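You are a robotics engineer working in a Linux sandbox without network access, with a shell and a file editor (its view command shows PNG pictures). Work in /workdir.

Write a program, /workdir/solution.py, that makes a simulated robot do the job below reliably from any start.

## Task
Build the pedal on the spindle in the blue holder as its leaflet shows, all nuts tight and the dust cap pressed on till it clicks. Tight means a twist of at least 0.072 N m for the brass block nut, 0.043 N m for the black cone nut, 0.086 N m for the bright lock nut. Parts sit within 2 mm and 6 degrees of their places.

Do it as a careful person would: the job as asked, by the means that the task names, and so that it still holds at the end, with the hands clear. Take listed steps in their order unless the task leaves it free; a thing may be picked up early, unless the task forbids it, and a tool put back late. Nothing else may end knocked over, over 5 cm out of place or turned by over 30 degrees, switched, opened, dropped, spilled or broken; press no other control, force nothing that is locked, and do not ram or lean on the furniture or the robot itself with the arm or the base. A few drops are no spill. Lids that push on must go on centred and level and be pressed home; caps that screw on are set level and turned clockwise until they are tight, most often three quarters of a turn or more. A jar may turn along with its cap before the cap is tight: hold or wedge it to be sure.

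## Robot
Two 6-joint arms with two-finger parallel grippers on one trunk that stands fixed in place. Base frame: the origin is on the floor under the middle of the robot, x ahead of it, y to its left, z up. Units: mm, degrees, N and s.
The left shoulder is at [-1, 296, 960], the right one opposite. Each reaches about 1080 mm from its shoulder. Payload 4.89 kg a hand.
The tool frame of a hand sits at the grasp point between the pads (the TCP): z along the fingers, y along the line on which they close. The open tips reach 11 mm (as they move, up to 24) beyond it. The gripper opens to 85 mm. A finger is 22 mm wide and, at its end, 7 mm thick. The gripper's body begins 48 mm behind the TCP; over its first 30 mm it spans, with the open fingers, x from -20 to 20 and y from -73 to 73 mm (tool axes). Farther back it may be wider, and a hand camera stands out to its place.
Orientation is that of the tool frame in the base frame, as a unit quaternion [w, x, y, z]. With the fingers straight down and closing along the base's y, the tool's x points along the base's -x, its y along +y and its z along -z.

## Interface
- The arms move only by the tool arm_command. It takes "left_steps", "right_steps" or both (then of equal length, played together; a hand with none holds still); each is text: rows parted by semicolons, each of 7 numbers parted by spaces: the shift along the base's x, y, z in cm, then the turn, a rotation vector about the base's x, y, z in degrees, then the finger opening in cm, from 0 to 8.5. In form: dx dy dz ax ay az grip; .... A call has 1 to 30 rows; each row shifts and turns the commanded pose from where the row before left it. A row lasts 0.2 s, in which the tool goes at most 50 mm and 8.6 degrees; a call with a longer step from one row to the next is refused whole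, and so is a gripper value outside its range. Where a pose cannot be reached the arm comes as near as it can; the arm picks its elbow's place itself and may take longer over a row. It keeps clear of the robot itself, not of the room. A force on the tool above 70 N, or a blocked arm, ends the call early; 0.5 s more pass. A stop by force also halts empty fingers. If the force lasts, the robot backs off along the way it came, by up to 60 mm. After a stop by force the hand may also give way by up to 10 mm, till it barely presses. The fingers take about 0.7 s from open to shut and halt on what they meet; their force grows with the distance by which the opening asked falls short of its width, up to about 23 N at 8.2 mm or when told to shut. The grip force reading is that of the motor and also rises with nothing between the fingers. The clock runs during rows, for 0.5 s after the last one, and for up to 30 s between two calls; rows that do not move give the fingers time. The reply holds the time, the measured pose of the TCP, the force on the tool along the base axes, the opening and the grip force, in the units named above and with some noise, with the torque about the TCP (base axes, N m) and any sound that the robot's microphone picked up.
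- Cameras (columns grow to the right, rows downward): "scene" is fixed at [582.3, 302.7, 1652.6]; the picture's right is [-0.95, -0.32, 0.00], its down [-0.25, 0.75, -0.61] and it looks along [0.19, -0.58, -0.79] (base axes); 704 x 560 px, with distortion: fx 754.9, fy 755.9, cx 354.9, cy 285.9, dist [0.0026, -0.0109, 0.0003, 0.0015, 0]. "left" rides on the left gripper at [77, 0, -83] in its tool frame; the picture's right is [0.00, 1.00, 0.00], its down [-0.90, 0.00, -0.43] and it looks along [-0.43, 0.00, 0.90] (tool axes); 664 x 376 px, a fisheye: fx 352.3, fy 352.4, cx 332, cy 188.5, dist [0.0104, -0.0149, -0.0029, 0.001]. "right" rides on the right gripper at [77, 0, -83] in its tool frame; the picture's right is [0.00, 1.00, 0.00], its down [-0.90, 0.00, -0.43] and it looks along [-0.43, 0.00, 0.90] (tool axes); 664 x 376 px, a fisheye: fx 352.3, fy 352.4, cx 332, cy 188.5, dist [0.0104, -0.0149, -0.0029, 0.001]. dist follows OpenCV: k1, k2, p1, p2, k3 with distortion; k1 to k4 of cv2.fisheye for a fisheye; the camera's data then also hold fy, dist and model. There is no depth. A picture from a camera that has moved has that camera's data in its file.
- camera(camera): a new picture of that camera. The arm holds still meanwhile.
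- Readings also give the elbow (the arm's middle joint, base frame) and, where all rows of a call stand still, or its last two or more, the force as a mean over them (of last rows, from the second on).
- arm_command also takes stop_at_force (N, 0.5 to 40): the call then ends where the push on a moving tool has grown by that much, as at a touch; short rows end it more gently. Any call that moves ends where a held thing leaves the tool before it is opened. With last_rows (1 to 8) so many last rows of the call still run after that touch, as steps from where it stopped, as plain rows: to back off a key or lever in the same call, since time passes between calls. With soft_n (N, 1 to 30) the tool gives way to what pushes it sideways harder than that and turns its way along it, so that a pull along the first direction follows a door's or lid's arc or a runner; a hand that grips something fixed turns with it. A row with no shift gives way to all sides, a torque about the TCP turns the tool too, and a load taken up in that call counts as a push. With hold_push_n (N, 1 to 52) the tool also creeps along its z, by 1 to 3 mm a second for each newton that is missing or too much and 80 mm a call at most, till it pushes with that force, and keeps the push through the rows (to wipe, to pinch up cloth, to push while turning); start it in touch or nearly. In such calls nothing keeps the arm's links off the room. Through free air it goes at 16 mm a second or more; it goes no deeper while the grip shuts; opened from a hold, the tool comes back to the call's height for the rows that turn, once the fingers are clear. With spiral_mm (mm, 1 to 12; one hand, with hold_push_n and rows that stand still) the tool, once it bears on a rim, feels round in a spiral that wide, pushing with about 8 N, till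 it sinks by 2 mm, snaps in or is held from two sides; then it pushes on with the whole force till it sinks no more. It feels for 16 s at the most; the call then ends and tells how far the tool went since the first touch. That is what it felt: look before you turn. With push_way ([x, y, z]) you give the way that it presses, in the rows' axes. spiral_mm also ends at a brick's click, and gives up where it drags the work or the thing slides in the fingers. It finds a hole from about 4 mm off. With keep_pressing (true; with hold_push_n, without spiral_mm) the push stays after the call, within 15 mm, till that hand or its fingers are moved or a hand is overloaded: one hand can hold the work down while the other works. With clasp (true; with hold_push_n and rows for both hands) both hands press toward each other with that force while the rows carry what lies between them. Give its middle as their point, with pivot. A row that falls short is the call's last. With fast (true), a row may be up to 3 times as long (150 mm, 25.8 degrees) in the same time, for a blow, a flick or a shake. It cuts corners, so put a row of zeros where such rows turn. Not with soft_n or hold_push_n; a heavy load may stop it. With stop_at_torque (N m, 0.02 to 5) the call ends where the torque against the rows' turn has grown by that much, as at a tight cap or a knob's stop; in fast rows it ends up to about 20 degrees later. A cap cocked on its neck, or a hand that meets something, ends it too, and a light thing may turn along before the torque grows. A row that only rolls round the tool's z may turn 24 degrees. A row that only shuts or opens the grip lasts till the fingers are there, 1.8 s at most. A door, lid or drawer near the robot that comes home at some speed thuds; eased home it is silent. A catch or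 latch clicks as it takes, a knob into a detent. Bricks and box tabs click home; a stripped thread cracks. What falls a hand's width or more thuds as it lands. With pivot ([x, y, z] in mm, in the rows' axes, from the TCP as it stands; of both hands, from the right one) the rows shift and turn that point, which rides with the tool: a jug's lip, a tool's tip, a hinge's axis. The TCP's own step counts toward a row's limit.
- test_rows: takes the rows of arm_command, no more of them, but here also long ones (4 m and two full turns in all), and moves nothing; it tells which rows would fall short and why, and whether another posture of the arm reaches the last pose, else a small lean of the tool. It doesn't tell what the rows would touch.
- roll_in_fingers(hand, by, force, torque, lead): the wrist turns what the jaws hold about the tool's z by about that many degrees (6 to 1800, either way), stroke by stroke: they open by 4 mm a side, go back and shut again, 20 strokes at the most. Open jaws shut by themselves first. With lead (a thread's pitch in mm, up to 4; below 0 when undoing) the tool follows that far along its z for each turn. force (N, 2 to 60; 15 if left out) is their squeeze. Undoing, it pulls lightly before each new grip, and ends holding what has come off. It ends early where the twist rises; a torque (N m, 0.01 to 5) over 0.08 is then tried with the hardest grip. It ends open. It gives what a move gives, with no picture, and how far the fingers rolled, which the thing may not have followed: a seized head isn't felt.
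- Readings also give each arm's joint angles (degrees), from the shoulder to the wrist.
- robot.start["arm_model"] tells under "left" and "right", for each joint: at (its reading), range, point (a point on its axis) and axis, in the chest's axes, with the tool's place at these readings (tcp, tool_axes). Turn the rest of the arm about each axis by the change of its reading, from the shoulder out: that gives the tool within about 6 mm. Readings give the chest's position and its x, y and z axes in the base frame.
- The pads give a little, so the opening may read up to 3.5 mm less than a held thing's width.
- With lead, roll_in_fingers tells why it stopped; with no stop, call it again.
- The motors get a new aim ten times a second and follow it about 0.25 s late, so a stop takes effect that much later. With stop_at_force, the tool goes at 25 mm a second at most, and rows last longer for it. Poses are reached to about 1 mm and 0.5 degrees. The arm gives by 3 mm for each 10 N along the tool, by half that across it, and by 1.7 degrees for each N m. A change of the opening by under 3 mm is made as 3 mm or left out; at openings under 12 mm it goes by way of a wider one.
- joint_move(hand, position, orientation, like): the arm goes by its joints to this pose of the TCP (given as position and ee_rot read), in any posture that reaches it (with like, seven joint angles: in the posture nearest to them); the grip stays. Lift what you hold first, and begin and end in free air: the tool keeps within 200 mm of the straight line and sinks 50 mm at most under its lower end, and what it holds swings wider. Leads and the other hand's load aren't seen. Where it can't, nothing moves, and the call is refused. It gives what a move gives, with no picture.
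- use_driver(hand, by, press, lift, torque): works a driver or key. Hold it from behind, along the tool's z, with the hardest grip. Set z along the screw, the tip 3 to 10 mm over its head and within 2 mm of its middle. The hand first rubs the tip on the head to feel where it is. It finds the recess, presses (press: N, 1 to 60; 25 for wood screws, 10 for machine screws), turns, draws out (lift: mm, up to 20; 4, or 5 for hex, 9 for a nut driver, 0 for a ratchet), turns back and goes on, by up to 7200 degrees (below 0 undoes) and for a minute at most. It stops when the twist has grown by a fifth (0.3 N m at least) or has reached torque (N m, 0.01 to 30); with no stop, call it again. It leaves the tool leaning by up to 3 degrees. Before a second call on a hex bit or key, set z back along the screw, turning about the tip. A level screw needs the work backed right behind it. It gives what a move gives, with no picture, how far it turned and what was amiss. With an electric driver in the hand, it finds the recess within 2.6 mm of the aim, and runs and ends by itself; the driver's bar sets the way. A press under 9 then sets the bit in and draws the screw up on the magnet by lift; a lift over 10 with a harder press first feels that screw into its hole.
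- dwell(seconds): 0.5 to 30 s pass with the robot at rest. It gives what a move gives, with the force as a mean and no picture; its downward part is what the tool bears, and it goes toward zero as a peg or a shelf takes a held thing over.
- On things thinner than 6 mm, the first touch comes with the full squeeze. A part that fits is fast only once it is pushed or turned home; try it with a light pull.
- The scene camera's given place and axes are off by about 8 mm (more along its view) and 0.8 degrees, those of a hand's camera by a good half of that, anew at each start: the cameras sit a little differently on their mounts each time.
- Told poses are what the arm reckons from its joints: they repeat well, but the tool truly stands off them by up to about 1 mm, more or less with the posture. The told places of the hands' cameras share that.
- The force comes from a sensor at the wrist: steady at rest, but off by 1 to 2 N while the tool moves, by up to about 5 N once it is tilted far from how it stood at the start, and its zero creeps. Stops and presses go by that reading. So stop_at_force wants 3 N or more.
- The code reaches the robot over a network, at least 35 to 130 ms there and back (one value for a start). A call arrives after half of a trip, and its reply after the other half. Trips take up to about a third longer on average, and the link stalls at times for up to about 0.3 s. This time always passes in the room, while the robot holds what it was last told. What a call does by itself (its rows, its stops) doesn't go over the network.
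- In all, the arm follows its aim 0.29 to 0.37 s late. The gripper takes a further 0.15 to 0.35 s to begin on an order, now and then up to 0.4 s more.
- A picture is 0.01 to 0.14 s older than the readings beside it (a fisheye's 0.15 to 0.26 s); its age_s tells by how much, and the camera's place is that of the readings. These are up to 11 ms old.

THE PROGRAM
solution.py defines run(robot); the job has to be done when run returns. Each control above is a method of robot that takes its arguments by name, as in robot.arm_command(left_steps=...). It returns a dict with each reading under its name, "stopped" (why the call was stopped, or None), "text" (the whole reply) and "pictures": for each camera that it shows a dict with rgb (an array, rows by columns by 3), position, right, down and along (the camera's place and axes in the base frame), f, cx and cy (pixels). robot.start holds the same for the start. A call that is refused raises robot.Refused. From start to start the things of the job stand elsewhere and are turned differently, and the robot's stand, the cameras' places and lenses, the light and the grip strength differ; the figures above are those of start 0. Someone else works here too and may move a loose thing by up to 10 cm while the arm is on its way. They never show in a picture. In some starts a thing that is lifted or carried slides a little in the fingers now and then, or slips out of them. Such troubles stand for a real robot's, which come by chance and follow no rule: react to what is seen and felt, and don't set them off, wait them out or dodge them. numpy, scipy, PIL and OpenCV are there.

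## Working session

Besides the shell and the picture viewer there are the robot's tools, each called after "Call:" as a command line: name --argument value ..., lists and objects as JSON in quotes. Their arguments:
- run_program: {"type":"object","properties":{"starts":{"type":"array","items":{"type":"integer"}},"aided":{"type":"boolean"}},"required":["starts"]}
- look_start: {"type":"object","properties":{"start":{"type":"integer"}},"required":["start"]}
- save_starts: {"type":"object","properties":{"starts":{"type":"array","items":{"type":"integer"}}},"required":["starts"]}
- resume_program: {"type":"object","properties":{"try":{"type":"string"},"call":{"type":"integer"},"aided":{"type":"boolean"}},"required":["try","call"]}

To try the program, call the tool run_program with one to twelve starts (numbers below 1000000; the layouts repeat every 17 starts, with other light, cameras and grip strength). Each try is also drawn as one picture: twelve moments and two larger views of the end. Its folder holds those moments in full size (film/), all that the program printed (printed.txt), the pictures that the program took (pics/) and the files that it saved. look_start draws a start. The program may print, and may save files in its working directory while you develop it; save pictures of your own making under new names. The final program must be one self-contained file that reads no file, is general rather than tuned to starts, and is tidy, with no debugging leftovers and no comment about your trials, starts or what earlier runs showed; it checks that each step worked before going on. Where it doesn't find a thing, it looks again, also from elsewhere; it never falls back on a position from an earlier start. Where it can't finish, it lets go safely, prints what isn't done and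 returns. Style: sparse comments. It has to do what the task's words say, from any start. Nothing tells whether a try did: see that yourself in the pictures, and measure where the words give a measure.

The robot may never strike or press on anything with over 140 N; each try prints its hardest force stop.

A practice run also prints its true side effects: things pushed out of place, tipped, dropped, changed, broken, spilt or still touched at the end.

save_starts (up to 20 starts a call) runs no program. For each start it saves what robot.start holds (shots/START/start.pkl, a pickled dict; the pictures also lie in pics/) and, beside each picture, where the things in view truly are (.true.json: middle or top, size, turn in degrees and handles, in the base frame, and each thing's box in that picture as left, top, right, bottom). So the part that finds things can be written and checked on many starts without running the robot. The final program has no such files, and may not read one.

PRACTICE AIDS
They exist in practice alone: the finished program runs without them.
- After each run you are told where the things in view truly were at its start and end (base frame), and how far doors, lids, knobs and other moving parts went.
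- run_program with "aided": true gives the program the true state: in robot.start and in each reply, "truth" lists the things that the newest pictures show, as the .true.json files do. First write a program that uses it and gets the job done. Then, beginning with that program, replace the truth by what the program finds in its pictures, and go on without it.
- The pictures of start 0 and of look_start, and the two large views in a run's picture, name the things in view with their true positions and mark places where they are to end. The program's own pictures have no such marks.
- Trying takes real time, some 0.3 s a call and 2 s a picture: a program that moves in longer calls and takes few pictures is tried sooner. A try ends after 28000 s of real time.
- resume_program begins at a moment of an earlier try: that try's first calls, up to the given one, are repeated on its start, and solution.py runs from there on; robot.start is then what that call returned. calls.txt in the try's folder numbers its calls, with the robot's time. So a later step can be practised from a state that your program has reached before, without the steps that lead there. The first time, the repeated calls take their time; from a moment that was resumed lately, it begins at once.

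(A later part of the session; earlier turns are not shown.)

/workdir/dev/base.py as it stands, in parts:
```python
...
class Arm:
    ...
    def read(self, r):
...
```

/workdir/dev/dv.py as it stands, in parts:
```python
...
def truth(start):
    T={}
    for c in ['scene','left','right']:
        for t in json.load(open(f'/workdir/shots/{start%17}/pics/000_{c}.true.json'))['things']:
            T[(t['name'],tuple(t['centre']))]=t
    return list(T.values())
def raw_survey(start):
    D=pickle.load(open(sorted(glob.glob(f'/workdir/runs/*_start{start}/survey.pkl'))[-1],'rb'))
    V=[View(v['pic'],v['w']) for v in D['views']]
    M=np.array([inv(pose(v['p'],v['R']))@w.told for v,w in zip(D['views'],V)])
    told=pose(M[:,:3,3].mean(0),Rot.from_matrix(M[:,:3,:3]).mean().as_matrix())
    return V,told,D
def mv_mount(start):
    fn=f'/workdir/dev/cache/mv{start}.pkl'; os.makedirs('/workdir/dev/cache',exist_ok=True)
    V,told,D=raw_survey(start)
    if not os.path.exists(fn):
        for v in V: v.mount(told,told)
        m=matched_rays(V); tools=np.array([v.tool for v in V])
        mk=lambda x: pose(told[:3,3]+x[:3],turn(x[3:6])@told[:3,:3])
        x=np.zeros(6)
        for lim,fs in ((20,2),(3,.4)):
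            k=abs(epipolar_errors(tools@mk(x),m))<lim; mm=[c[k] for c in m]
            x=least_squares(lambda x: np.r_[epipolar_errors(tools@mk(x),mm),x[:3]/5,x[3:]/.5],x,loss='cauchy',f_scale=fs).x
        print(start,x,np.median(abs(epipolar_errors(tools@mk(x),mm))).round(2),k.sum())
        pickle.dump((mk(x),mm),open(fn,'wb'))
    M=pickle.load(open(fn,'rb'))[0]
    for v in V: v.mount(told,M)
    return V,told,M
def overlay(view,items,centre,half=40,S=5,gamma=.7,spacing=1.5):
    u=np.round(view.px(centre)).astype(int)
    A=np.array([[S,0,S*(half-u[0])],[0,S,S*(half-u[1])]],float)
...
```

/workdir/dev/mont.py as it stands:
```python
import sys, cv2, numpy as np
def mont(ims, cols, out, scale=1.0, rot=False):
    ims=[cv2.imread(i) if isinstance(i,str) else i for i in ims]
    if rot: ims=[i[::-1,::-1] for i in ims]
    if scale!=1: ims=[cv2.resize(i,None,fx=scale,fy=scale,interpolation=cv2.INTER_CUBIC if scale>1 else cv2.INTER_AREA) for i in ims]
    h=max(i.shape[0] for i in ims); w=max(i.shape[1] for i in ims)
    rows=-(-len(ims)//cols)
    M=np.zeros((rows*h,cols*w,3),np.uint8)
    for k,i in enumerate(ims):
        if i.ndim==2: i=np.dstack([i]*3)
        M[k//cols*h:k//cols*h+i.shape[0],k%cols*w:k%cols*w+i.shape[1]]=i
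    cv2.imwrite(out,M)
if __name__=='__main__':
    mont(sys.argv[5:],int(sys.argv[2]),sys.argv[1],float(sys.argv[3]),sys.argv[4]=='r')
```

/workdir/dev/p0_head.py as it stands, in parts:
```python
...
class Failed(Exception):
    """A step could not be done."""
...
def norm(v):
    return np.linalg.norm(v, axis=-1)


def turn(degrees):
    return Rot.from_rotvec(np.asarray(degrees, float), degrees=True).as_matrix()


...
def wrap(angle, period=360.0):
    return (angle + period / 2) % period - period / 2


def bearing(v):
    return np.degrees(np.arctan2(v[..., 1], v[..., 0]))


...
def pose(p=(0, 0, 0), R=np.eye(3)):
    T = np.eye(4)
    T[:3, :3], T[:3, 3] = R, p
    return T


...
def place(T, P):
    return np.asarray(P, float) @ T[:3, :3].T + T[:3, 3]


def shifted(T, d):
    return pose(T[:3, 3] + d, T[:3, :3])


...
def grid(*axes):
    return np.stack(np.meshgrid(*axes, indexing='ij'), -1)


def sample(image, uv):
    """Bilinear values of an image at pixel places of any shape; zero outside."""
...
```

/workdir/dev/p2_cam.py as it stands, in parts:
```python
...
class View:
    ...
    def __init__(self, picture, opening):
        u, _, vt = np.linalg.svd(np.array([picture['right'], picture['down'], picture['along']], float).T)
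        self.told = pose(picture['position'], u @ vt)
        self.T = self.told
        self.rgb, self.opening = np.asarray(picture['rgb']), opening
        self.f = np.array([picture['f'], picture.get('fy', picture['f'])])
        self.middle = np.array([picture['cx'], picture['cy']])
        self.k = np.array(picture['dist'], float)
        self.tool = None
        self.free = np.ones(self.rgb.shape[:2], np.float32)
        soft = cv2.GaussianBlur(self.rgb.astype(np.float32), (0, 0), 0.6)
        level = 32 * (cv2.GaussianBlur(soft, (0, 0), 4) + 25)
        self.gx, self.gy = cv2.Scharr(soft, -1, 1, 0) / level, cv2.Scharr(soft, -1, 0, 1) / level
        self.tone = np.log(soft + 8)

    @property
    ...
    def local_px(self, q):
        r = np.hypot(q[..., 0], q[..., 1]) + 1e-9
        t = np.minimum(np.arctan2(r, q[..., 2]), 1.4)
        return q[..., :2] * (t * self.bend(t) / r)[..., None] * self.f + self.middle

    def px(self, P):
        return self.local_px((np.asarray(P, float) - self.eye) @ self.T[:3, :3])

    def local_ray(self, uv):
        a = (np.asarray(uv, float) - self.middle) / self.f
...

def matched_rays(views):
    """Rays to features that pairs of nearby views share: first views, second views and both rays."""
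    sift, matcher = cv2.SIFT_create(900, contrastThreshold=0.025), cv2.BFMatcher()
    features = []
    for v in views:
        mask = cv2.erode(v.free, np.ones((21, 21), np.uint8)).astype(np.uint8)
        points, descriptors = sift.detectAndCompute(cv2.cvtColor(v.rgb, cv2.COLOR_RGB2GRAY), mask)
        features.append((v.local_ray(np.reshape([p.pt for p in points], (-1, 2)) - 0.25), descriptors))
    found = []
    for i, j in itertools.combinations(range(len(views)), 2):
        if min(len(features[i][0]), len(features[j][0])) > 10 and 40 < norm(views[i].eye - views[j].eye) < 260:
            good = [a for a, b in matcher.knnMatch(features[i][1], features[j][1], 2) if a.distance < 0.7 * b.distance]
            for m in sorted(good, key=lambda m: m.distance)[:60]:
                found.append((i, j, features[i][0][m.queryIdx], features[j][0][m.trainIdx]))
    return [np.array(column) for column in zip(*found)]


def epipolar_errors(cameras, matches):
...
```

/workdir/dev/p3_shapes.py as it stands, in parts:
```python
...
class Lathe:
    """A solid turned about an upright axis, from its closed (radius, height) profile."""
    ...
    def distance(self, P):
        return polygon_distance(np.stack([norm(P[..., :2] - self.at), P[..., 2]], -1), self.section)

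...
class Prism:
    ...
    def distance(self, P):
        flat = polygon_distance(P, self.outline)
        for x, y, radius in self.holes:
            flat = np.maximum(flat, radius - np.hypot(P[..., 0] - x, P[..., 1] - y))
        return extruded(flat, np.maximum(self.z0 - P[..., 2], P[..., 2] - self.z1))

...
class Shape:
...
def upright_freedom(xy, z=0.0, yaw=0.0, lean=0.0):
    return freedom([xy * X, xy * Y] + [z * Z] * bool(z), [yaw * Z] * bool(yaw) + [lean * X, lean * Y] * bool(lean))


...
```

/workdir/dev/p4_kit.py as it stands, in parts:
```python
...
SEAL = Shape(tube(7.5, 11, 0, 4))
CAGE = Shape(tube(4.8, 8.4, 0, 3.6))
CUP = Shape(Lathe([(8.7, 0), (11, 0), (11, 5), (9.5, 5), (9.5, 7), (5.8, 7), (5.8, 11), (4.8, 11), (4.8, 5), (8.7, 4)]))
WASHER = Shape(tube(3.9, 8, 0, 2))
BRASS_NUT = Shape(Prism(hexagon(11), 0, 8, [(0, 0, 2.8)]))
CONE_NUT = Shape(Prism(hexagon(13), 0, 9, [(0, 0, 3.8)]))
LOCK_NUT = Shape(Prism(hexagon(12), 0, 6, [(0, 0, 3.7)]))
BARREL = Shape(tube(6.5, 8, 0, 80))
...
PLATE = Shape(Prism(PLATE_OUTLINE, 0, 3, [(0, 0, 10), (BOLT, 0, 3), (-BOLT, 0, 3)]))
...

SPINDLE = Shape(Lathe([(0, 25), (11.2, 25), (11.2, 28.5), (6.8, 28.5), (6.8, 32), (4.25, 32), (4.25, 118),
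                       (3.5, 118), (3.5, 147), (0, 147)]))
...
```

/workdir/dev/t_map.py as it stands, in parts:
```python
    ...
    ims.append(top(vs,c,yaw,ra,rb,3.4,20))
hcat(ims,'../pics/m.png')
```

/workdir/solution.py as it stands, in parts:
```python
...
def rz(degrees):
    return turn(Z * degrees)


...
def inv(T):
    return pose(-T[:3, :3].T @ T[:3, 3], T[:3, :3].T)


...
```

```bash
cd /workdir/dev
python - <<'E'
s=open('p2_cam.py').read()
s=s.replace('''        self.tone = np.log(soft + 8)
''','''        red, green, blue = np.log(soft + 8).transpose(2, 0, 1)
        self.colour = np.dstack([(red + green + blue) / 3, red - blue, green - (red + blue) / 2])
''')
s=s.replace('''def matched_rays(views):''','''def seen(views, P):
    """Brightness, warmth and greenness at places P in each view; NaN where a view doesn't show them."""
    found = []
    for view in views:
        uv = view.px(P)
        found.append(np.where(sample(view.free, uv)[..., None] > 0.9, sample(view.colour, uv), np.float32('nan')))
    return np.array(found)


def mosaic(views, P):
    """The median of what the views show at places P."""
    stack = np.sort(seen(views, P), 0)
    count = np.isfinite(stack).sum(0, keepdims=True)
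    return np.take_along_axis(stack, np.maximum(count - 1, 0) // 2, 0)[0]


def matched_rays(views):''')
s+='''def calibrate(views, told):
    """The camera's true place on the hand, from features seen in several views."""
    matches, tools = matched_rays(views), np.array([v.tool for v in views])
    if len(matches) < 4 or len(matches[0]) < 100:
        raise Failed('the pictures have too few features to calibrate the camera')
    mount = lambda x: pose(told[:3, 3] + x[:3], turn(x[3:]) @ told[:3, :3])
    x = np.zeros(6)
    for limit, scale in ((20, 2), (3, 0.4)):
        keep = abs(epipolar_errors(tools @ mount(x), matches)) < limit
        good = [column[keep] for column in matches]
        x = least_squares(lambda x: np.r_[epipolar_errors(tools @ mount(x), good), x[:3] / 5, x[3:] / 0.5], x,
                          loss='cauchy', f_scale=scale).x
    return mount(x)


'''
open('p2_cam.py','w').write(s)
s=open('p4_kit.py').read()
i=s.index('SPINDLE =')
s=s[:i]+'''SPINDLE = Shape(Lathe([(0, 25), (11.4, 25), (11.4, 29.5), (6.6, 29.5), (6.6, 33), (4.2, 33), (4.2, 118.6),
                       (3.5, 118.6), (3.5, 145), (0, 145)]))
HOLDER = SPINDLE + Shape(box(94.6, 58.4, 0, 25), *[box(17.8, 34.4, 0, 5, (x, 0)) for x in (-56.2, 56.2)],
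                         *[rod(4.5, 5, 7, (x, 0)) for x in (-57, 57)],
                         *[rod(2.1, 25, 37, (x, y)) for x in (-28, 28) for y in (-13.2, 13.2)])
BOARD = Shape(box(260, 180, 0, 9))
FLIP = pose([0, 0, 11], turn(180 * X))

# Each board's stands, and the parts on them: name, shape and place on the board.
SMALL_BOARD_PARTS = [('dust seal', SEAL, pose([-95, -64, 17])), ('ball cage', CAGE, pose([-95, 1, 17])),
                     ('ball cage', CAGE, pose([30, 65, 17])), ('lower cup', CUP, pose([-32, -64, 17])),
                     ('upper cup', CUP, pose([-32, 1, 13]) @ FLIP), ('washer', WASHER, pose([30, -65, 17])),
                     ('cone nut', CONE_NUT, pose([30, 0, 17], rz(90))), ('lock nut', LOCK_NUT, pose([95, -55, 17], rz(90)))]
SMALL_BOARD_STANDS = Shape(*[rod(radius, 9, T[2, 3] - 11 * (T[2, 2] < 0), T[:2, 3])
                             for (_, _, T), radius in zip(SMALL_BOARD_PARTS, (9.5, 7, 7, 10, 5.5, 5.5, 5.5, 5.5))])
LARGE_BOARD_PARTS = [('barrel', BARREL, pose([-44, -61.3, 12])), ('end plate', PLATE, pose([27, 34.7, 18], rz(90))),
                     ('brass nut', BRASS_NUT, pose([-99, 65.7, 17], rz(90))), ('brass nut', BRASS_NUT, pose([-99, 5.7, 17], rz(90)))]
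LARGE_BOARD_STANDS = Shape(*[rod(10, 9, 12, (x, -61.3)) for x in (-44, 21, 100)], *[rod(2.6, 12, 28, (x, -61.3)) for x in (21, 100)],
                           *[box(32, 6, 9, 18, (x, y)) for x in (27, 98) for y in (18.3, 51.8)],
                           *[rod(5, 9, 17, (-99, y)) for y in (5.7, 65.7)])
BOARDS = [(SMALL_BOARD_STANDS, SMALL_BOARD_PARTS), (LARGE_BOARD_STANDS, LARGE_BOARD_PARTS)]
LEAFLET_LEAN = 30.0


'''
open('p4_kit.py','w').write(s)
E
cat > p5_scene.py <<'E'
# ---------------------------------------------------------------- finding the bench

def level_grid(T, xs, ys, z=0.0):
    return place(T, grid(xs, ys, [z])[:, :, 0])


def find_table_height(views):
    heights = np.arange(600, 900, 6.0)
    spread = []
    for z in heights:
        stack = seen(views, level_grid(pose(), np.arange(450, 900, 8), np.arange(-550, 0, 8), z))[..., 0]
        stack = stack[:, np.isfinite(stack).all(0)]
        stack -= stack.mean(1, keepdims=True)
        spread.append(np.minimum(stack.std(0), 0.15).mean() if stack.shape[1] > 300 else 1)
    return heights[np.argmin(spread)] - 4


def find_holder(views, table):
    """Rough places of blue things on the table that have the holder's size, the likeliest first."""
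    step = 3.0
    P = level_grid(pose(), np.arange(300, 1150, step), np.arange(-800, 400, step), table + 20)
    warmth = np.nan_to_num(mosaic(views, P)[..., 1], nan=0.1)
    labels, count = ndimage.label(ndimage.binary_opening(ndimage.binary_closing(warmth < -0.08, iterations=2), iterations=2))
    found = []
    for label in range(1, count + 1):
        blob = labels == label
        if 2500 < blob.sum() * step ** 2 < 13000:
            around = ndimage.binary_dilation(blob, iterations=8) & ~ndimage.binary_dilation(blob, iterations=3)
            centre, (a, b), angle = cv2.minAreaRect(P[blob][:, :2].astype(np.float32))
            misfit = abs(max(a, b) - 125) + 2 * abs(min(a, b) - 62) + 100 * np.mean(warmth[around] < 0.15)
            found.append((misfit, pose([*centre, table], rz(90 + wrap(angle - 90 * (a > b), 180)))))
    return [T for misfit, T in sorted(found, key=lambda item: item[0]) if misfit < 100]


def nearest_views(views, point, count):
    showing = [v for v in views if sample(v.free, v.px(point)) > 0.9]
    return sorted(showing, key=lambda v: norm(v.eye - point))[:count]


def find_boards(views, site):
    """The two boards next to the holder: (stands, parts, pose) of each."""
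    step = 3.0
    axis = np.arange(-480, 481, step)
    colour = np.nan_to_num(mosaic(views, level_grid(site, axis, axis, 9)))
    table = np.median(colour[abs(axis + 270) < 60][:, abs(axis) < 200].reshape(-1, 3), 0)
    pale = np.clip((colour[..., 2] - table[2] - 0.012) / 0.025, 0, 1) * (colour[..., 1] > 0.08)
    peaks, middle = [], (len(axis) - 1) / 2
    for yaw in range(-90, 90, 3):
        turned = cv2.warpAffine(pale, cv2.getRotationMatrix2D((middle, middle), -yaw, 1), pale.shape)
        inner, outer = cv2.blur(turned, (59, 85)), cv2.blur(turned, (67, 93))
        match = inner - (outer * 67 * 93 - inner * 59 * 85) / (67 * 93 - 59 * 85)
        for i, j in np.argwhere((match == ndimage.maximum_filter(match, 41)) & (match > 0.3)):
            peaks.append((match[i, j], site @ pose(R=rz(yaw)) @ pose([axis[i], axis[j], 0])))
    places = []
    for _, T in sorted(peaks, key=lambda peak: -peak[0]):
        if norm(T[:3, 3] - site[:3, 3]) < 380 and all(norm(T[:3, 3] - other[:3, 3]) > 170 for other in places):
            places.append(T)
    options = [T @ pose(R=rz(yaw)) for T in places[:3] for yaw in (0, 180)]
    found = []
    for stands, parts in BOARDS:
        spots = np.array([place(at, shape.middle) for _, shape, at in parts])
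        ring = np.column_stack([arc(24, 0, 315, 8), np.zeros(8)])
        patch = np.column_stack([arc(4, 0, 300, 6), np.zeros(6)])
        marks = [np.nan_to_num(abs(mosaic(views, place(T, spots[:, None] + patch))[..., :2]
                                   - np.median(mosaic(views, place(T, spots[:, None] + ring)), 1)[:, None, :2])).sum(-1).mean(1)
                 for T in options]
        quality = [np.minimum(mark, 0.3).mean() for mark in marks]
        if not options or max(quality) < 0.15:
            return None
        T = options[int(np.argmax(quality))]
        T, score = fit(BOARD, T, nearest_views(views, T[:3, 3], 8), upright_freedom(4, 1, 2), spacing=8)
        found.append((stands, parts, T))
        print('board', T[:3,3], bearing(T[:,0]), score, np.round(quality, 2))
    return found


def find_wall(views, site, side):
    """How far from the holder the table ends at a green wall on that side (1 left, -1 right), if it does."""
    out = np.arange(100, 600, 2.0)
    colour = np.nan_to_num(mosaic(views, level_grid(site, np.arange(-150, 150, 10), side * out)))
    green = ((colour[..., 2] > 0.05) & (colour[..., 1] < 0.08) & (colour[..., 1] > -0.2)).mean(0) > 0.7
    green = ndimage.binary_opening(green, iterations=10)
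    return out[np.argmax(green)] if green.any() else None


def find_leaflets(views, site):
    """Points on the leaflets that lean behind the holder."""
    ahead, across = np.arange(100, 330, 2.0), np.arange(-400, 600, 5.0)
    colour = np.nan_to_num(mosaic(views, level_grid(site, ahead, across)))
    white = (abs(colour[..., 1] - 0.03) < 0.1) & (colour[..., 0] > np.median(colour[:20, :, 0]) - 0.05) & (colour[..., 2] < 0.04)
    white = ndimage.binary_opening(white, np.ones((3, 9)))
    foot = ndimage.grey_opening(np.where(white.any(0), ahead[white.argmax(0)], 999), 13)
    feet = np.column_stack([foot, across, 0 * foot])[foot < foot.min() + 45]
    slope = np.arange(0, 330, 5.0)[:, None] * (turn(Y * LEAFLET_LEAN) @ Z)
    return place(site, feet[:, None] + slope).reshape(-1, 3) if white.any() else np.zeros((0, 3))


E
cat > t_scene.py <<'E'
from dv import *
out={}
for s in map(int,sys.argv[1:]):
    V,told,D=raw_survey(s)
    for v in V[:3]: v.mount(told,told)
    t0=time.time(); z=find_table_height(V[:3]); H=find_holder(V[:3],z)
    print(s,'table',z,[(T[:2,3].round(),round(bearing(T[:,0]))) for T in H],round(time.time()-t0,1))
    if s in (3,12,13): continue
    V,told,M=mv_mount(s); t0=time.time()
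    T,sc=fit(HOLDER,H[0],nearest_views(V,H[0][:3,3],8),upright_freedom(8,6,4),spacing=4,rounds=3)
    site=T@pose(R=rz(-90))
    print('  holder',T[:3,3],bearing(T[:,0]).round(2),round(sc,2),round(time.time()-t0,1)); t0=time.time()
    B=find_boards(V,site); L=place(inv(site),find_leaflets(V,site)); f=L[L[:,2]<1]
    print('  walls',find_wall(V,site,-1),find_wall(V,site,1),'leaf',f[:,0].min(),f[:,0].max(),f[0,1],f[-1,1],[(f[i,1],f[i+1,1]) for i in np.where(np.diff(f[:,1])>6)[0]],round(time.time()-t0,1))
    pickle.dump((site,[b[2] for b in B]),open(f'cache/site{s}.pkl','wb'))
E
sed -i 's/^np.set_printoptions.*/np.set_printoptions(precision=2, suppress=True, linewidth=170, legacy="1.25")/' dv.py
python t_scene.py 0 1 2 3 4 12 13 14
```

```text
0 table 734.0 [(array([ 828., -254.]), 90)] 0.1
  holder [ 824.64 -264.44  739.71] 90.05 0.61 0.7
board [ 851.8  -429.99  738.19] 13.000230137409819 0.7896247923740974 [0.3  0.17 0.14 0.14]
board [818.24 -89.32 738.24] -4.067263869308328 0.8265093470611714 [0.11 0.09 0.3  0.1 ]
  walls 322.0 None leaf 201.99999999999966 243.9999999999999 -225.0 595.0 [(225.0, 315.0)] 0.6
1 table 746.0 [(array([ 687., -359.]), 90)] 0.1
  holder [ 675.58 -363.11  740.57] 90.08 0.58 0.7
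board [ 561.09 -550.85  738.76] -4.556868673883229 0.7709470703408505 [0.29 0.16 0.16 0.13]
board [ 688.3  -197.82  739.35] -7.942068942443451 0.8151227359589491 [0.12 0.08 0.3  0.12]
  walls 336.0 None leaf 197.99999999999977 235.99999999999977 -209.99999999999994 594.9999999999997 [(239.99999999999983, 309.9999999999998)] 0.5
2 table 752.0 [(array([ 672., -264.]), 90)] 0.1
  holder [ 674.94 -265.08  739.97] 89.97 0.58 0.7
board [ 578.63 -442.31  738.74] 0.4904998518959722 0.7406131112970517 [0.16 0.1  0.29 0.16]
board [ 705.96 -102.74  738.66] 2.9920838042648987 0.7954241195223927 [0.3  0.12 0.11 0.08]
  walls 322.0 None leaf 185.9999999999999 226.0 -215.00000000000006 595.0 [(244.99999999999997, 315.0)] 0.5
3 table 752.0 [(array([ 726., -358.]), 90), (array([778., -12.]), 0)] 0.1
4 table 740.0 [(array([ 771., -310.]), 90), (array([ 638., -652.]), 0)] 0.1
  holder [ 775.12 -314.1   740.03] 89.97 0.58 0.7
board [ 774.64 -498.11  738.54] 9.226741987194918 0.7443889022200127 [0.29 0.16 0.17 0.11]
board [ 788.1  -145.04  738.95] -1.643532648105646 0.7250540915060907 [0.12 0.08 0.3  0.14]
  walls 322.0 None leaf 188.0 226.0000000000001 -225.0 595.0 [(224.99999999999997, 310.0)] 0.5
12 table 746.0 [(array([ 722., -365.]), 90), (array([776., -12.]), 0)] 0.1
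13 table 746.0 [(array([ 621., -266.]), 90)] 0.1
14 table 740.0 [(array([ 669., -365.]), 90)] 0.1
  holder [ 674.69 -364.48  740.76] 90.02 0.58 0.7
board [ 672.5  -537.71  739.66] -11.904905124342099 0.7623499168124669 [0.16 0.12 0.3  0.17]
board [ 558.74 -224.98  739.42] 21.041850222454975 0.7480698393909725 [0.27 0.12 0.11 0.1 ]
  walls 322.0 None leaf 185.99999999999977 229.9999999999999 -319.99999999999983 594.9999999999999 [(124.99999999999997, 309.9999999999999)] 0.5
```

```bash
cd /workdir/dev; python - <<'E'
s=open('p5_scene.py').read()
a=s.index("    green = ((colour[..., 2] > 0.05)"); b=s.index("def find_leaflets")
s=s[:a]+'''    wood = np.median(colour[..., 1], 0) > 0.15
    green = ndimage.binary_opening(~wood & (np.median(colour[..., 2], 0) > 0.05), iterations=10)
    return out[wood & (out < out[green].min())].max() if green.any() and wood.any() else None


'''+s[b:]
s=s.replace("        print('board', T[:3,3], bearing(T[:,0]), score, np.round(quality, 2))\n","")
s=s.replace("found.append((stands, parts, T))","found.append((stands, parts, shifted(T, Z * (site[2, 3] - T[2, 3]))))")
open('p5_scene.py','w').write(s)
E
python t_scene.py 0 1 2 4 5 6 7 8 9 10 11 14 15 16 | grep -v table | awk '{printf "%s", $0; if (NR%2==0) print ""}' | sed 's/\.[0-9]\{6,\}//g'
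cat > t_hull.py <<'E'
from dv import *
ims=[]
for s in map(int,sys.argv[1:]):
    V,told,M=mv_mount(s); site,B=pickle.load(open(f'cache/site{s}.pkl','rb')); t0=time.time()
    P=place(site,grid(np.arange(-380,260,3.),np.arange(-200,330,3.),[3,10,18,30,45,60]))
    yes=np.zeros(P.shape[:-1],np.float32); n=yes.copy()
    for v in V[3:]:
        g=np.clip((0.24-v.colour[...,1])/0.08,0,1)*(v.colour[...,1]>-0.12)*(v.colour[...,0]<5.3)
        m=sample(np.dstack([g*v.free,v.free]).astype(np.float32),v.px(P)); yes+=m[...,0]; n+=m[...,1]
    f=yes/(n+.5); print(time.time()-t0)
    im=np.dstack([f[...,3:].max(-1),f[...,1:3].max(-1),f[...,0]])
    im=cv2.resize((255*im**2).astype(np.uint8)[::-1,::-1],None,fx=2.4,fy=2.4); cv2.putText(im,str(s),(5,500),0,.8,(255,255,255)); ims.append(im)
mont(ims,4,'../pics/m.png')
E
python t_hull.py 0 1 4 5 8 14 15 16
```

```text
  holder [ 824.64 -264.44  739.71] 90.05 0.61 0.7  walls 318.0 None leaf 201 243 -225.0 595.0 [(225.0, 315.0)] 0.6
  holder [ 675.58 -363.11  740.57] 90.08 0.58 0.7  walls 314.0 None leaf 197 235 -209 594 [(239, 309)] 0.5
  holder [ 674.94 -265.08  739.97] 89.97 0.58 0.7  walls 320.0 None leaf 185 226.0 -215 595.0 [(244, 315.0)] 0.5
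  holder [ 775.12 -314.1   740.03] 89.97 0.58 0.8  walls 318.0 None leaf 188.0 226 -225.0 595.0 [(224, 310.0)] 0.5
  holder [ 674.58 -314.41  739.9 ] 90.02 0.6 0.7  walls 318.0 None leaf 199 228.0 -219 594 [(219, 309)] 0.5
  holder [ 724.78 -414.3   740.52] 90.14 0.59 0.6  walls 320.0 None leaf 220 254 -15 540 [(120, 425)] 0.5
  holder [ 774.32 -264.63  739.9 ] 90.08 0.62 0.8  walls 318.0 None leaf 204.0 246 -205 595 [(225, 315)] 0.6
  holder [ 724.86 -365.21  740.48] 89.99 0.59 0.7  walls 318.0 None leaf 176.0 202 -265 595 [(180, 310)] 0.6
  holder [ 725.27 -364.67  739.61] 89.98 0.58 0.7  walls 318.0 None leaf 202.0 242 -225 595 [(225, 310)] 0.6
  holder [ 824.74 -264.41  739.12] 89.9 0.62 0.7  walls 318.0 None leaf 199 227 -189 594 [] 0.6
  holder [ 775.02 -365.14  739.3 ] 90.02 0.61 0.7  walls 318.0 None leaf 181 224.0 -304 595.0 [(145.0, 310.0)] 0.6
  holder [ 674.69 -364.48  740.76] 90.02 0.58 0.7  walls 320.0 None leaf 185 229 -319 594 [(124, 309)] 0.5
  holder [ 825.21 -264.69  740.25] 89.98 0.57 0.7  walls 318.0 None leaf 191 236.0 -240.0 595.0 [(155.0, 310.0)] 0.5
  holder [ 724.84 -364.61  739.73] 89.92 0.6 0.7  walls 318.0 None leaf 202.0 244 -224 595.0 [(224, 309)] 0.5
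0.30446386337280273
0.26793575286865234
0.27883028984069824
0.2847096920013428
0.2945973873138428
0.28723883628845215
0.29325222969055176
0.3016197681427002
```

View /workdir/pics/m.png

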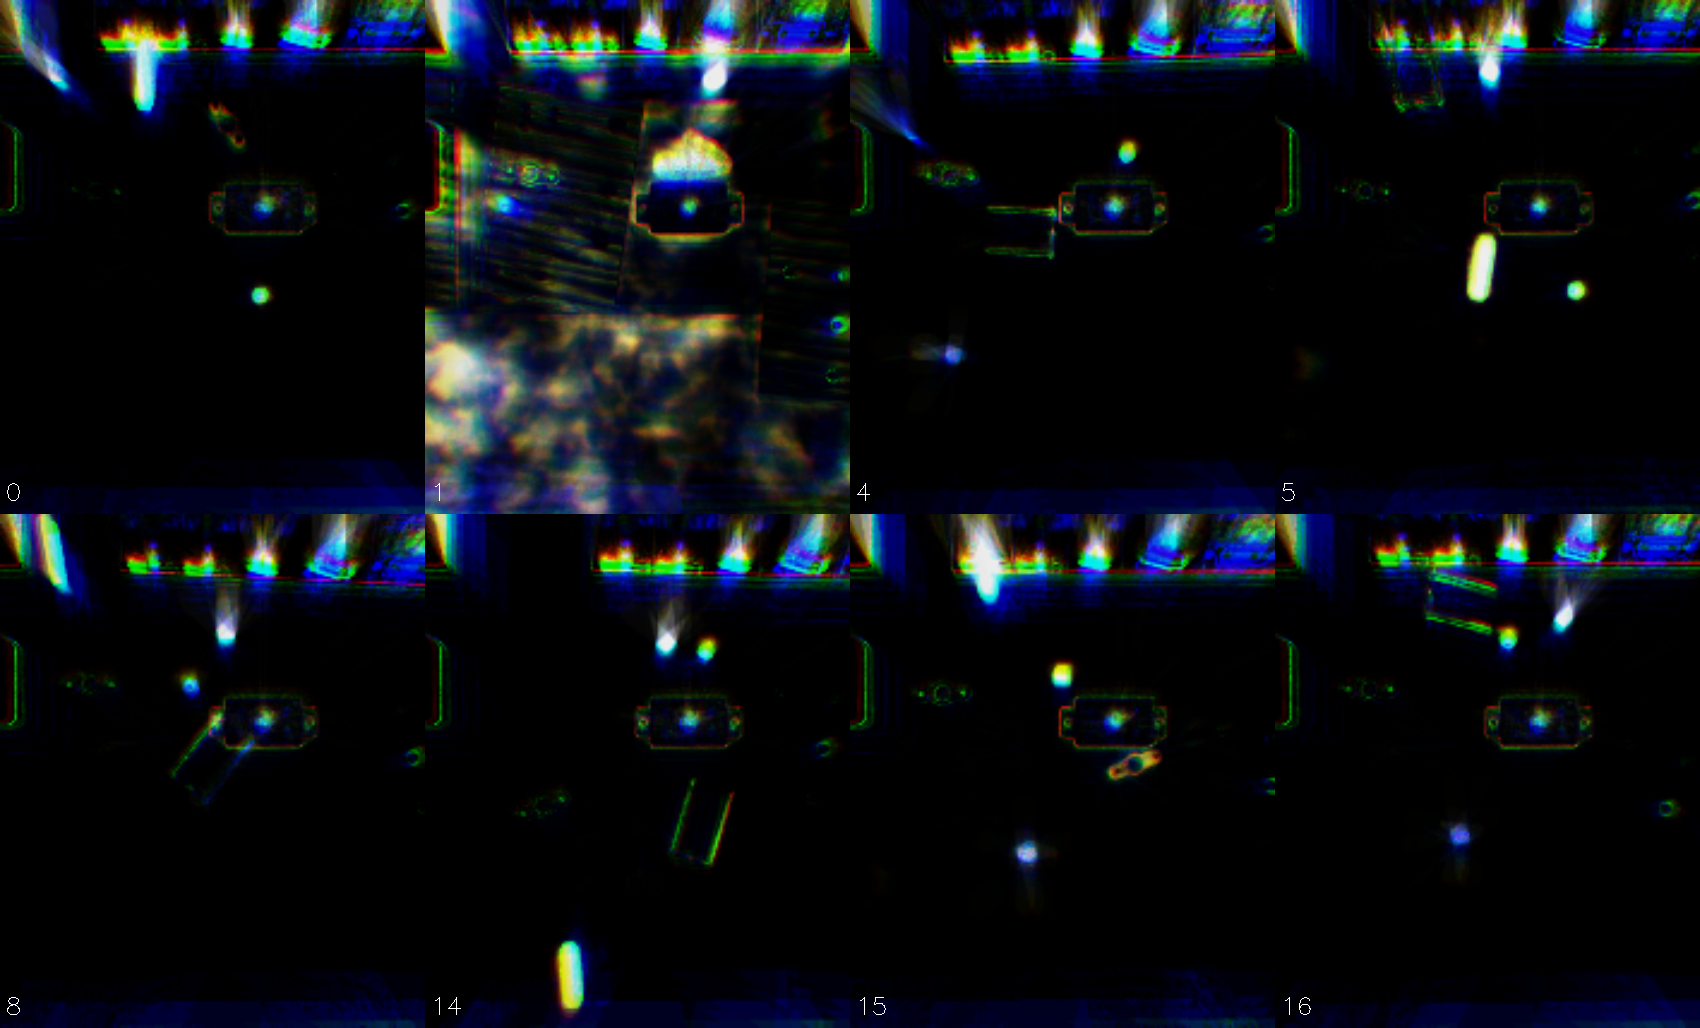

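```bash
cd /workdir/dev; cat > t_col.py <<'E'
from dv import *
def col(V,P,p=(10,50,90)):
    f=seen(V,P).reshape(-1,3); f=f[np.isfinite(f[:,0])]
    return '%4.2f '%np.median(f[:,0])+'w'+'/'.join('%.2f'%x for x in np.percentile(f[:,1],p))+' g%.2f'%np.median(f[:,2])
for s in (0,1,2,4,5,6,7,8,9,10,11,14,15,16):
    V,told,M=mv_mount(s); site,B=pickle.load(open(f'cache/site{s}.pkl','rb')); t={x['name']:x for x in truth(s)}
    g=grid(np.arange(-30,30,4),np.arange(-30,30,4),[0]).reshape(-1,3)
    w=np.vstack([v.colour[(v.free>0)&(v.colour[...,0]>np.percentile(v.colour[...,0],85))&(v.rgb.max(-1)<250)] for v in V[9:15]])
    print('%2d'%s,'T',col(V,place(site,[-250,0,0]+g*2)),'| blk',col(V,np.array(t['tread block']['centre'])+g/6),'| cap',col(V,np.array(t['black dust cap']['centre'])+g/6,[50]),'| leaf',col(V,place(site,[290,0,150]+g*[0,2,0])),'| brd',col(V,place(B[1],[-40,10,9]+g),[50]))
E
python t_col.py;  python mont.py ../pics/m.png 3 .7 r $(ls ../runs/010_start1/pics/*right.png | sed -n '6p;12p;15p') $(ls ../runs/010_start6/pics/*right.png | sed -n '6p;12p;15p')
```

```text
 0 T 4.89 w0.32/0.35/0.37 g0.01 | blk 4.91 w0.05/0.05/0.06 g0.00 | cap 4.89 w0.08 g-0.00 | leaf 5.45 w0.00/0.05/0.55 g0.00 | brd 5.44 w0.30 g0.06
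 1 T 4.63 w0.19/0.22/0.25 g0.03 | blk 4.52 w-0.12/-0.10/-0.01 g0.02 | cap 4.61 w-0.02 g0.01 | leaf 5.28 w-0.07/-0.03/0.13 g0.03 | brd 5.25 w0.21 g0.07
 2 T 4.85 w0.32/0.34/0.37 g0.02 | blk 4.01 w-0.04/0.02/0.15 g0.01 | cap 4.96 w0.06 g0.00 | leaf 5.48 w0.03/0.08/0.20 g0.02 | brd 5.45 w0.28 g0.08
 4 T 4.73 w0.31/0.33/0.36 g0.00 | blk 3.97 w0.15/0.19/0.24 g0.01 | cap 4.68 w0.05 g-0.01 | leaf 5.34 w0.03/0.08/0.31 g0.01 | brd 5.27 w0.31 g0.04
 5 T 4.81 w0.27/0.30/0.33 g0.01 | blk 4.09 w0.05/0.08/0.11 g-0.00 | cap 4.77 w0.02 g-0.01 | leaf 5.48 w-0.00/0.04/0.39 g0.01 | brd 5.41 w0.28 g0.05
 6 T 4.78 w0.35/0.38/0.40 g0.05 | blk 3.88 w0.08/0.15/0.21 g0.05 | cap 4.32 w0.16 g0.04 | leaf 5.43 w0.03/0.07/0.19 g0.05 | brd 5.26 w0.39 g0.10
 7 T 4.80 w0.34/0.37/0.40 g0.01 | blk 3.90 w0.07/0.14/0.19 g-0.00 | cap 4.90 w0.10 g-0.00 | leaf 5.30 w0.08/0.13/0.60 g0.01 | brd 5.35 w0.36 g0.05
 8 T 4.85 w0.31/0.34/0.36 g0.02 | blk 4.50 w0.01/0.03/0.10 g0.01 | cap 4.98 w0.06 g0.00 | leaf 5.41 w0.03/0.06/0.12 g0.02 | brd 5.41 w0.30 g0.06
 9 T 4.81 w0.29/0.32/0.35 g0.01 | blk 3.93 w0.03/0.08/0.13 g0.01 | cap 4.97 w0.04 g-0.01 | leaf 5.43 w0.02/0.07/0.38 g0.01 | brd 5.31 w0.31 g0.05
10 T 4.90 w0.30/0.32/0.35 g0.02 | blk 4.08 w0.04/0.08/0.14 g0.01 | cap 4.73 w0.08 g0.01 | leaf 5.41 w0.03/0.08/0.15 g0.03 | brd 5.42 w0.31 g0.07
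11 T 4.86 w0.29/0.32/0.35 g0.02 | blk 4.04 w0.07/0.10/0.13 g0.01 | cap 4.87 w0.06 g0.01 | leaf 5.53 w0.02/0.04/0.08 g0.02 | brd 5.41 w0.30 g0.07
14 T 4.66 w0.32/0.35/0.38 g0.01 | blk 4.58 w0.01/0.03/0.05 g-0.00 | cap 4.64 w0.09 g-0.01 | leaf 5.39 w0.04/0.09/0.12 g0.01 | brd 5.20 w0.37 g0.04
15 T 4.76 w0.27/0.30/0.33 g0.00 | blk 3.85 w0.00/0.13/0.21 g-0.00 | cap 4.60 w0.02 g-0.01 | leaf 5.31 w0.03/0.07/0.47 g0.01 | brd 5.37 w0.26 g0.05
16 T 4.79 w0.31/0.34/0.37 g0.01 | blk 3.93 w0.06/0.10/0.16 g0.01 | cap 4.85 w0.07 g-0.00 | leaf 5.42 w0.03/0.07/0.41 g0.02 | brd 5.36 w0.33 g0.06
```

View /workdir/pics/m.png

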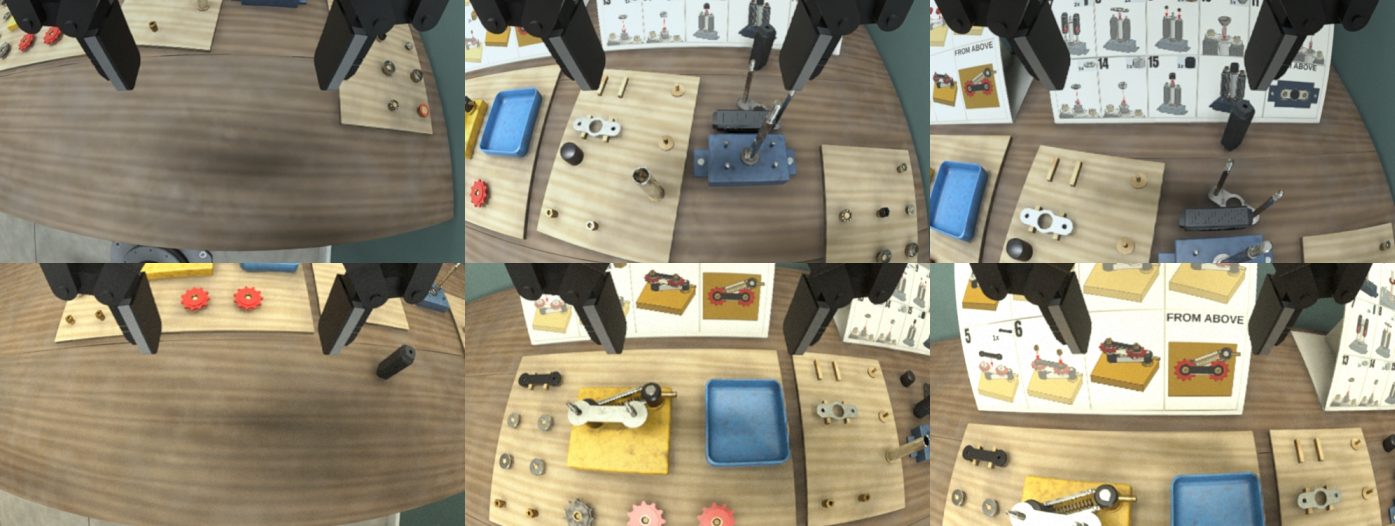

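```bash
cd /workdir/dev
python - <<'E'
s=open('p5_scene.py').read()
s=s.replace('''def find_holder(views''','''def colour_cast(views, table):
    """What to take off the colours so that the table's wood has its usual ones."""
    colour = mosaic(views, level_grid(pose(), np.arange(450, 900, 8), np.arange(-550, 0, 8), table))
    return np.float32([0, np.nanpercentile(colour[..., 1], 60) - 0.33, np.nanpercentile(colour[..., 2], 25) - 0.012])


def find_holder(views''')
open('p5_scene.py','w').write(s)
s=open('p2_cam.py').read()
s=s.replace('''    def px(self, P):
        return self.local_px((np.asarray(P, float) - self.eye) @ self.T[:3, :3])''','''    def px(self, P):
        P = np.asarray(P)
        T = self.T.astype(np.float32) if P.dtype == np.float32 else self.T
        return self.local_px((P - T[:3, 3]) @ T[:3, :3])''')
s=s.replace("self.f = np.array([picture['f'], picture.get('fy', picture['f'])])","self.f = np.float32([picture['f'], picture.get('fy', picture['f'])])")
s=s.replace("self.middle = np.array([picture['cx'], picture['cy']])","self.middle = np.float32([picture['cx'], picture['cy']])")
s=s.replace("self.k = np.array(picture['dist'], float)","self.k = np.float32(picture['dist'])")
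s=s.replace("np.minimum(np.arctan2(r, q[..., 2]), 1.4)","np.minimum(np.arctan2(r, q[..., 2]), 1.4)").replace("r = np.hypot(q[..., 0], q[..., 1]) + 1e-9","r = np.sqrt(q[..., 0] ** 2 + q[..., 1] ** 2) + 1e-9")
open('p2_cam.py','w').write(s)
s=open('dv.py').read()
s=s.replace('''    for v in V: v.mount(told,M)
    return V,told,M''','''    for v in V: v.mount(told,M)
    cast=colour_cast(V[:3],740)
    for v in V: v.colour-=cast
    return V,told,M''')
s+='''GOOD=(0,1,2,4,5,7,8,9,10,11,14,15,16)
def known_of(s):
    site,B=pickle.load(open(f'/workdir/dev/cache/site{s}.pkl','rb'))
    K=[(HOLDER,site@pose(R=rz(90)))]
    for (st,parts),T in zip(BOARDS,B): K+=[(BOARD,T),(st,T)]+[(sh,T@at) for _,sh,at in parts]
    return site,K
'''
open('dv.py','w').write(s)
E
python t_scene.py 0 1 2 4 5 7 8 9 10 11 14 15 16 | grep walls | sed 's/\.[0-9]\{6,\}//g'
cat > t_hull.py <<'E'
from dv import *
ims=[]
for s in map(int,sys.argv[1:]):
    V,told,M=mv_mount(s); site,K=known_of(s); t0=time.time()
    P=place(site,grid(np.arange(-380,240,3.),np.arange(-200,330,3.),np.arange(3,85,3.))).astype(np.float32)
    tot=np.zeros(P.shape[:-1]+(3,),np.float32)
    for v in V[3:]:
        g=np.clip((0.26-v.colour[...,1])/0.08,0,1)*(v.colour[...,1]>-0.1)*(v.colour[...,0]<5.25)
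        soft=cv2.GaussianBlur(v.rgb,(0,0),.8)
        d=np.log(soft+8.)-np.log(cv2.medianBlur(soft,27)+8.)
        th=np.clip((abs(d.mean(-1))+2*abs(d[...,0]-d[...,2])-.08)/.15,0,1)
        tot+=sample((np.dstack([g,cv2.GaussianBlur(th,(0,0),1.5),1+0*g])*v.free[...,None]).astype(np.float32),v.px(P))
    f=tot[...,:2]/(tot[...,2:]+1); print(time.time()-t0)
    for sh,T in K: f[sh.distance(place(inv(T),P),4.)<(1.5 if sh is BOARD else 3.9)]=0
    print(time.time()-t0)
    im=np.dstack([f[...,0].max(-1),f[...,1].max(-1),f[...,1].max(-1)])
    im=cv2.resize((255*im**2).astype(np.uint8)[::-1,::-1],None,fx=2.4,fy=2.4); cv2.putText(im,str(s),(5,480),0,.8,(255,255,255)); ims.append(im)
mont(ims,4,'../pics/m.png')
E
python t_hull.py 0 1 4 5 8 14 15 16 | tail -2
```

```text
  walls 318.0 None leaf 201 242.0 -224 594 [(224, 314)] 0.5
  walls 318.0 None leaf 199 242.0 -209 594 [(239, 309)] 0.4
  walls 318.0 None leaf 185 226 -215.0 595 [] 0.4
  walls 318.0 None leaf 187 225 -225 595 [(225, 310)] 0.4
  walls 318.0 None leaf 201 242.0 -219 595.0 [(220.0, 310.0)] 0.4
  walls 318.0 None leaf 201 242.0 -225 595 [(225, 315)] 0.5
  walls 318.0 None leaf 176.0 202 -265 595 [(180, 310)] 0.4
  walls 318.0 None leaf 201 241 -224 594 [(224, 309)] 0.4
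  walls 316.0 None leaf 199 228.0 -190 595 [] 0.4
  walls 318.0 None leaf 181 224.0 -305 595.0 [(145, 310)] 0.4
  walls 318.0 None leaf 183 220.0 -320.0 595.0 [(125.0, 310.0)] 0.4
  walls 318.0 None leaf 191 236.0 -240 595 [(155, 315)] 0.4
  walls 318.0 None leaf 202.0 244 -225 595.0 [(224, 310.0)] 0.5
1.1486749649047852
2.341475486755371
```

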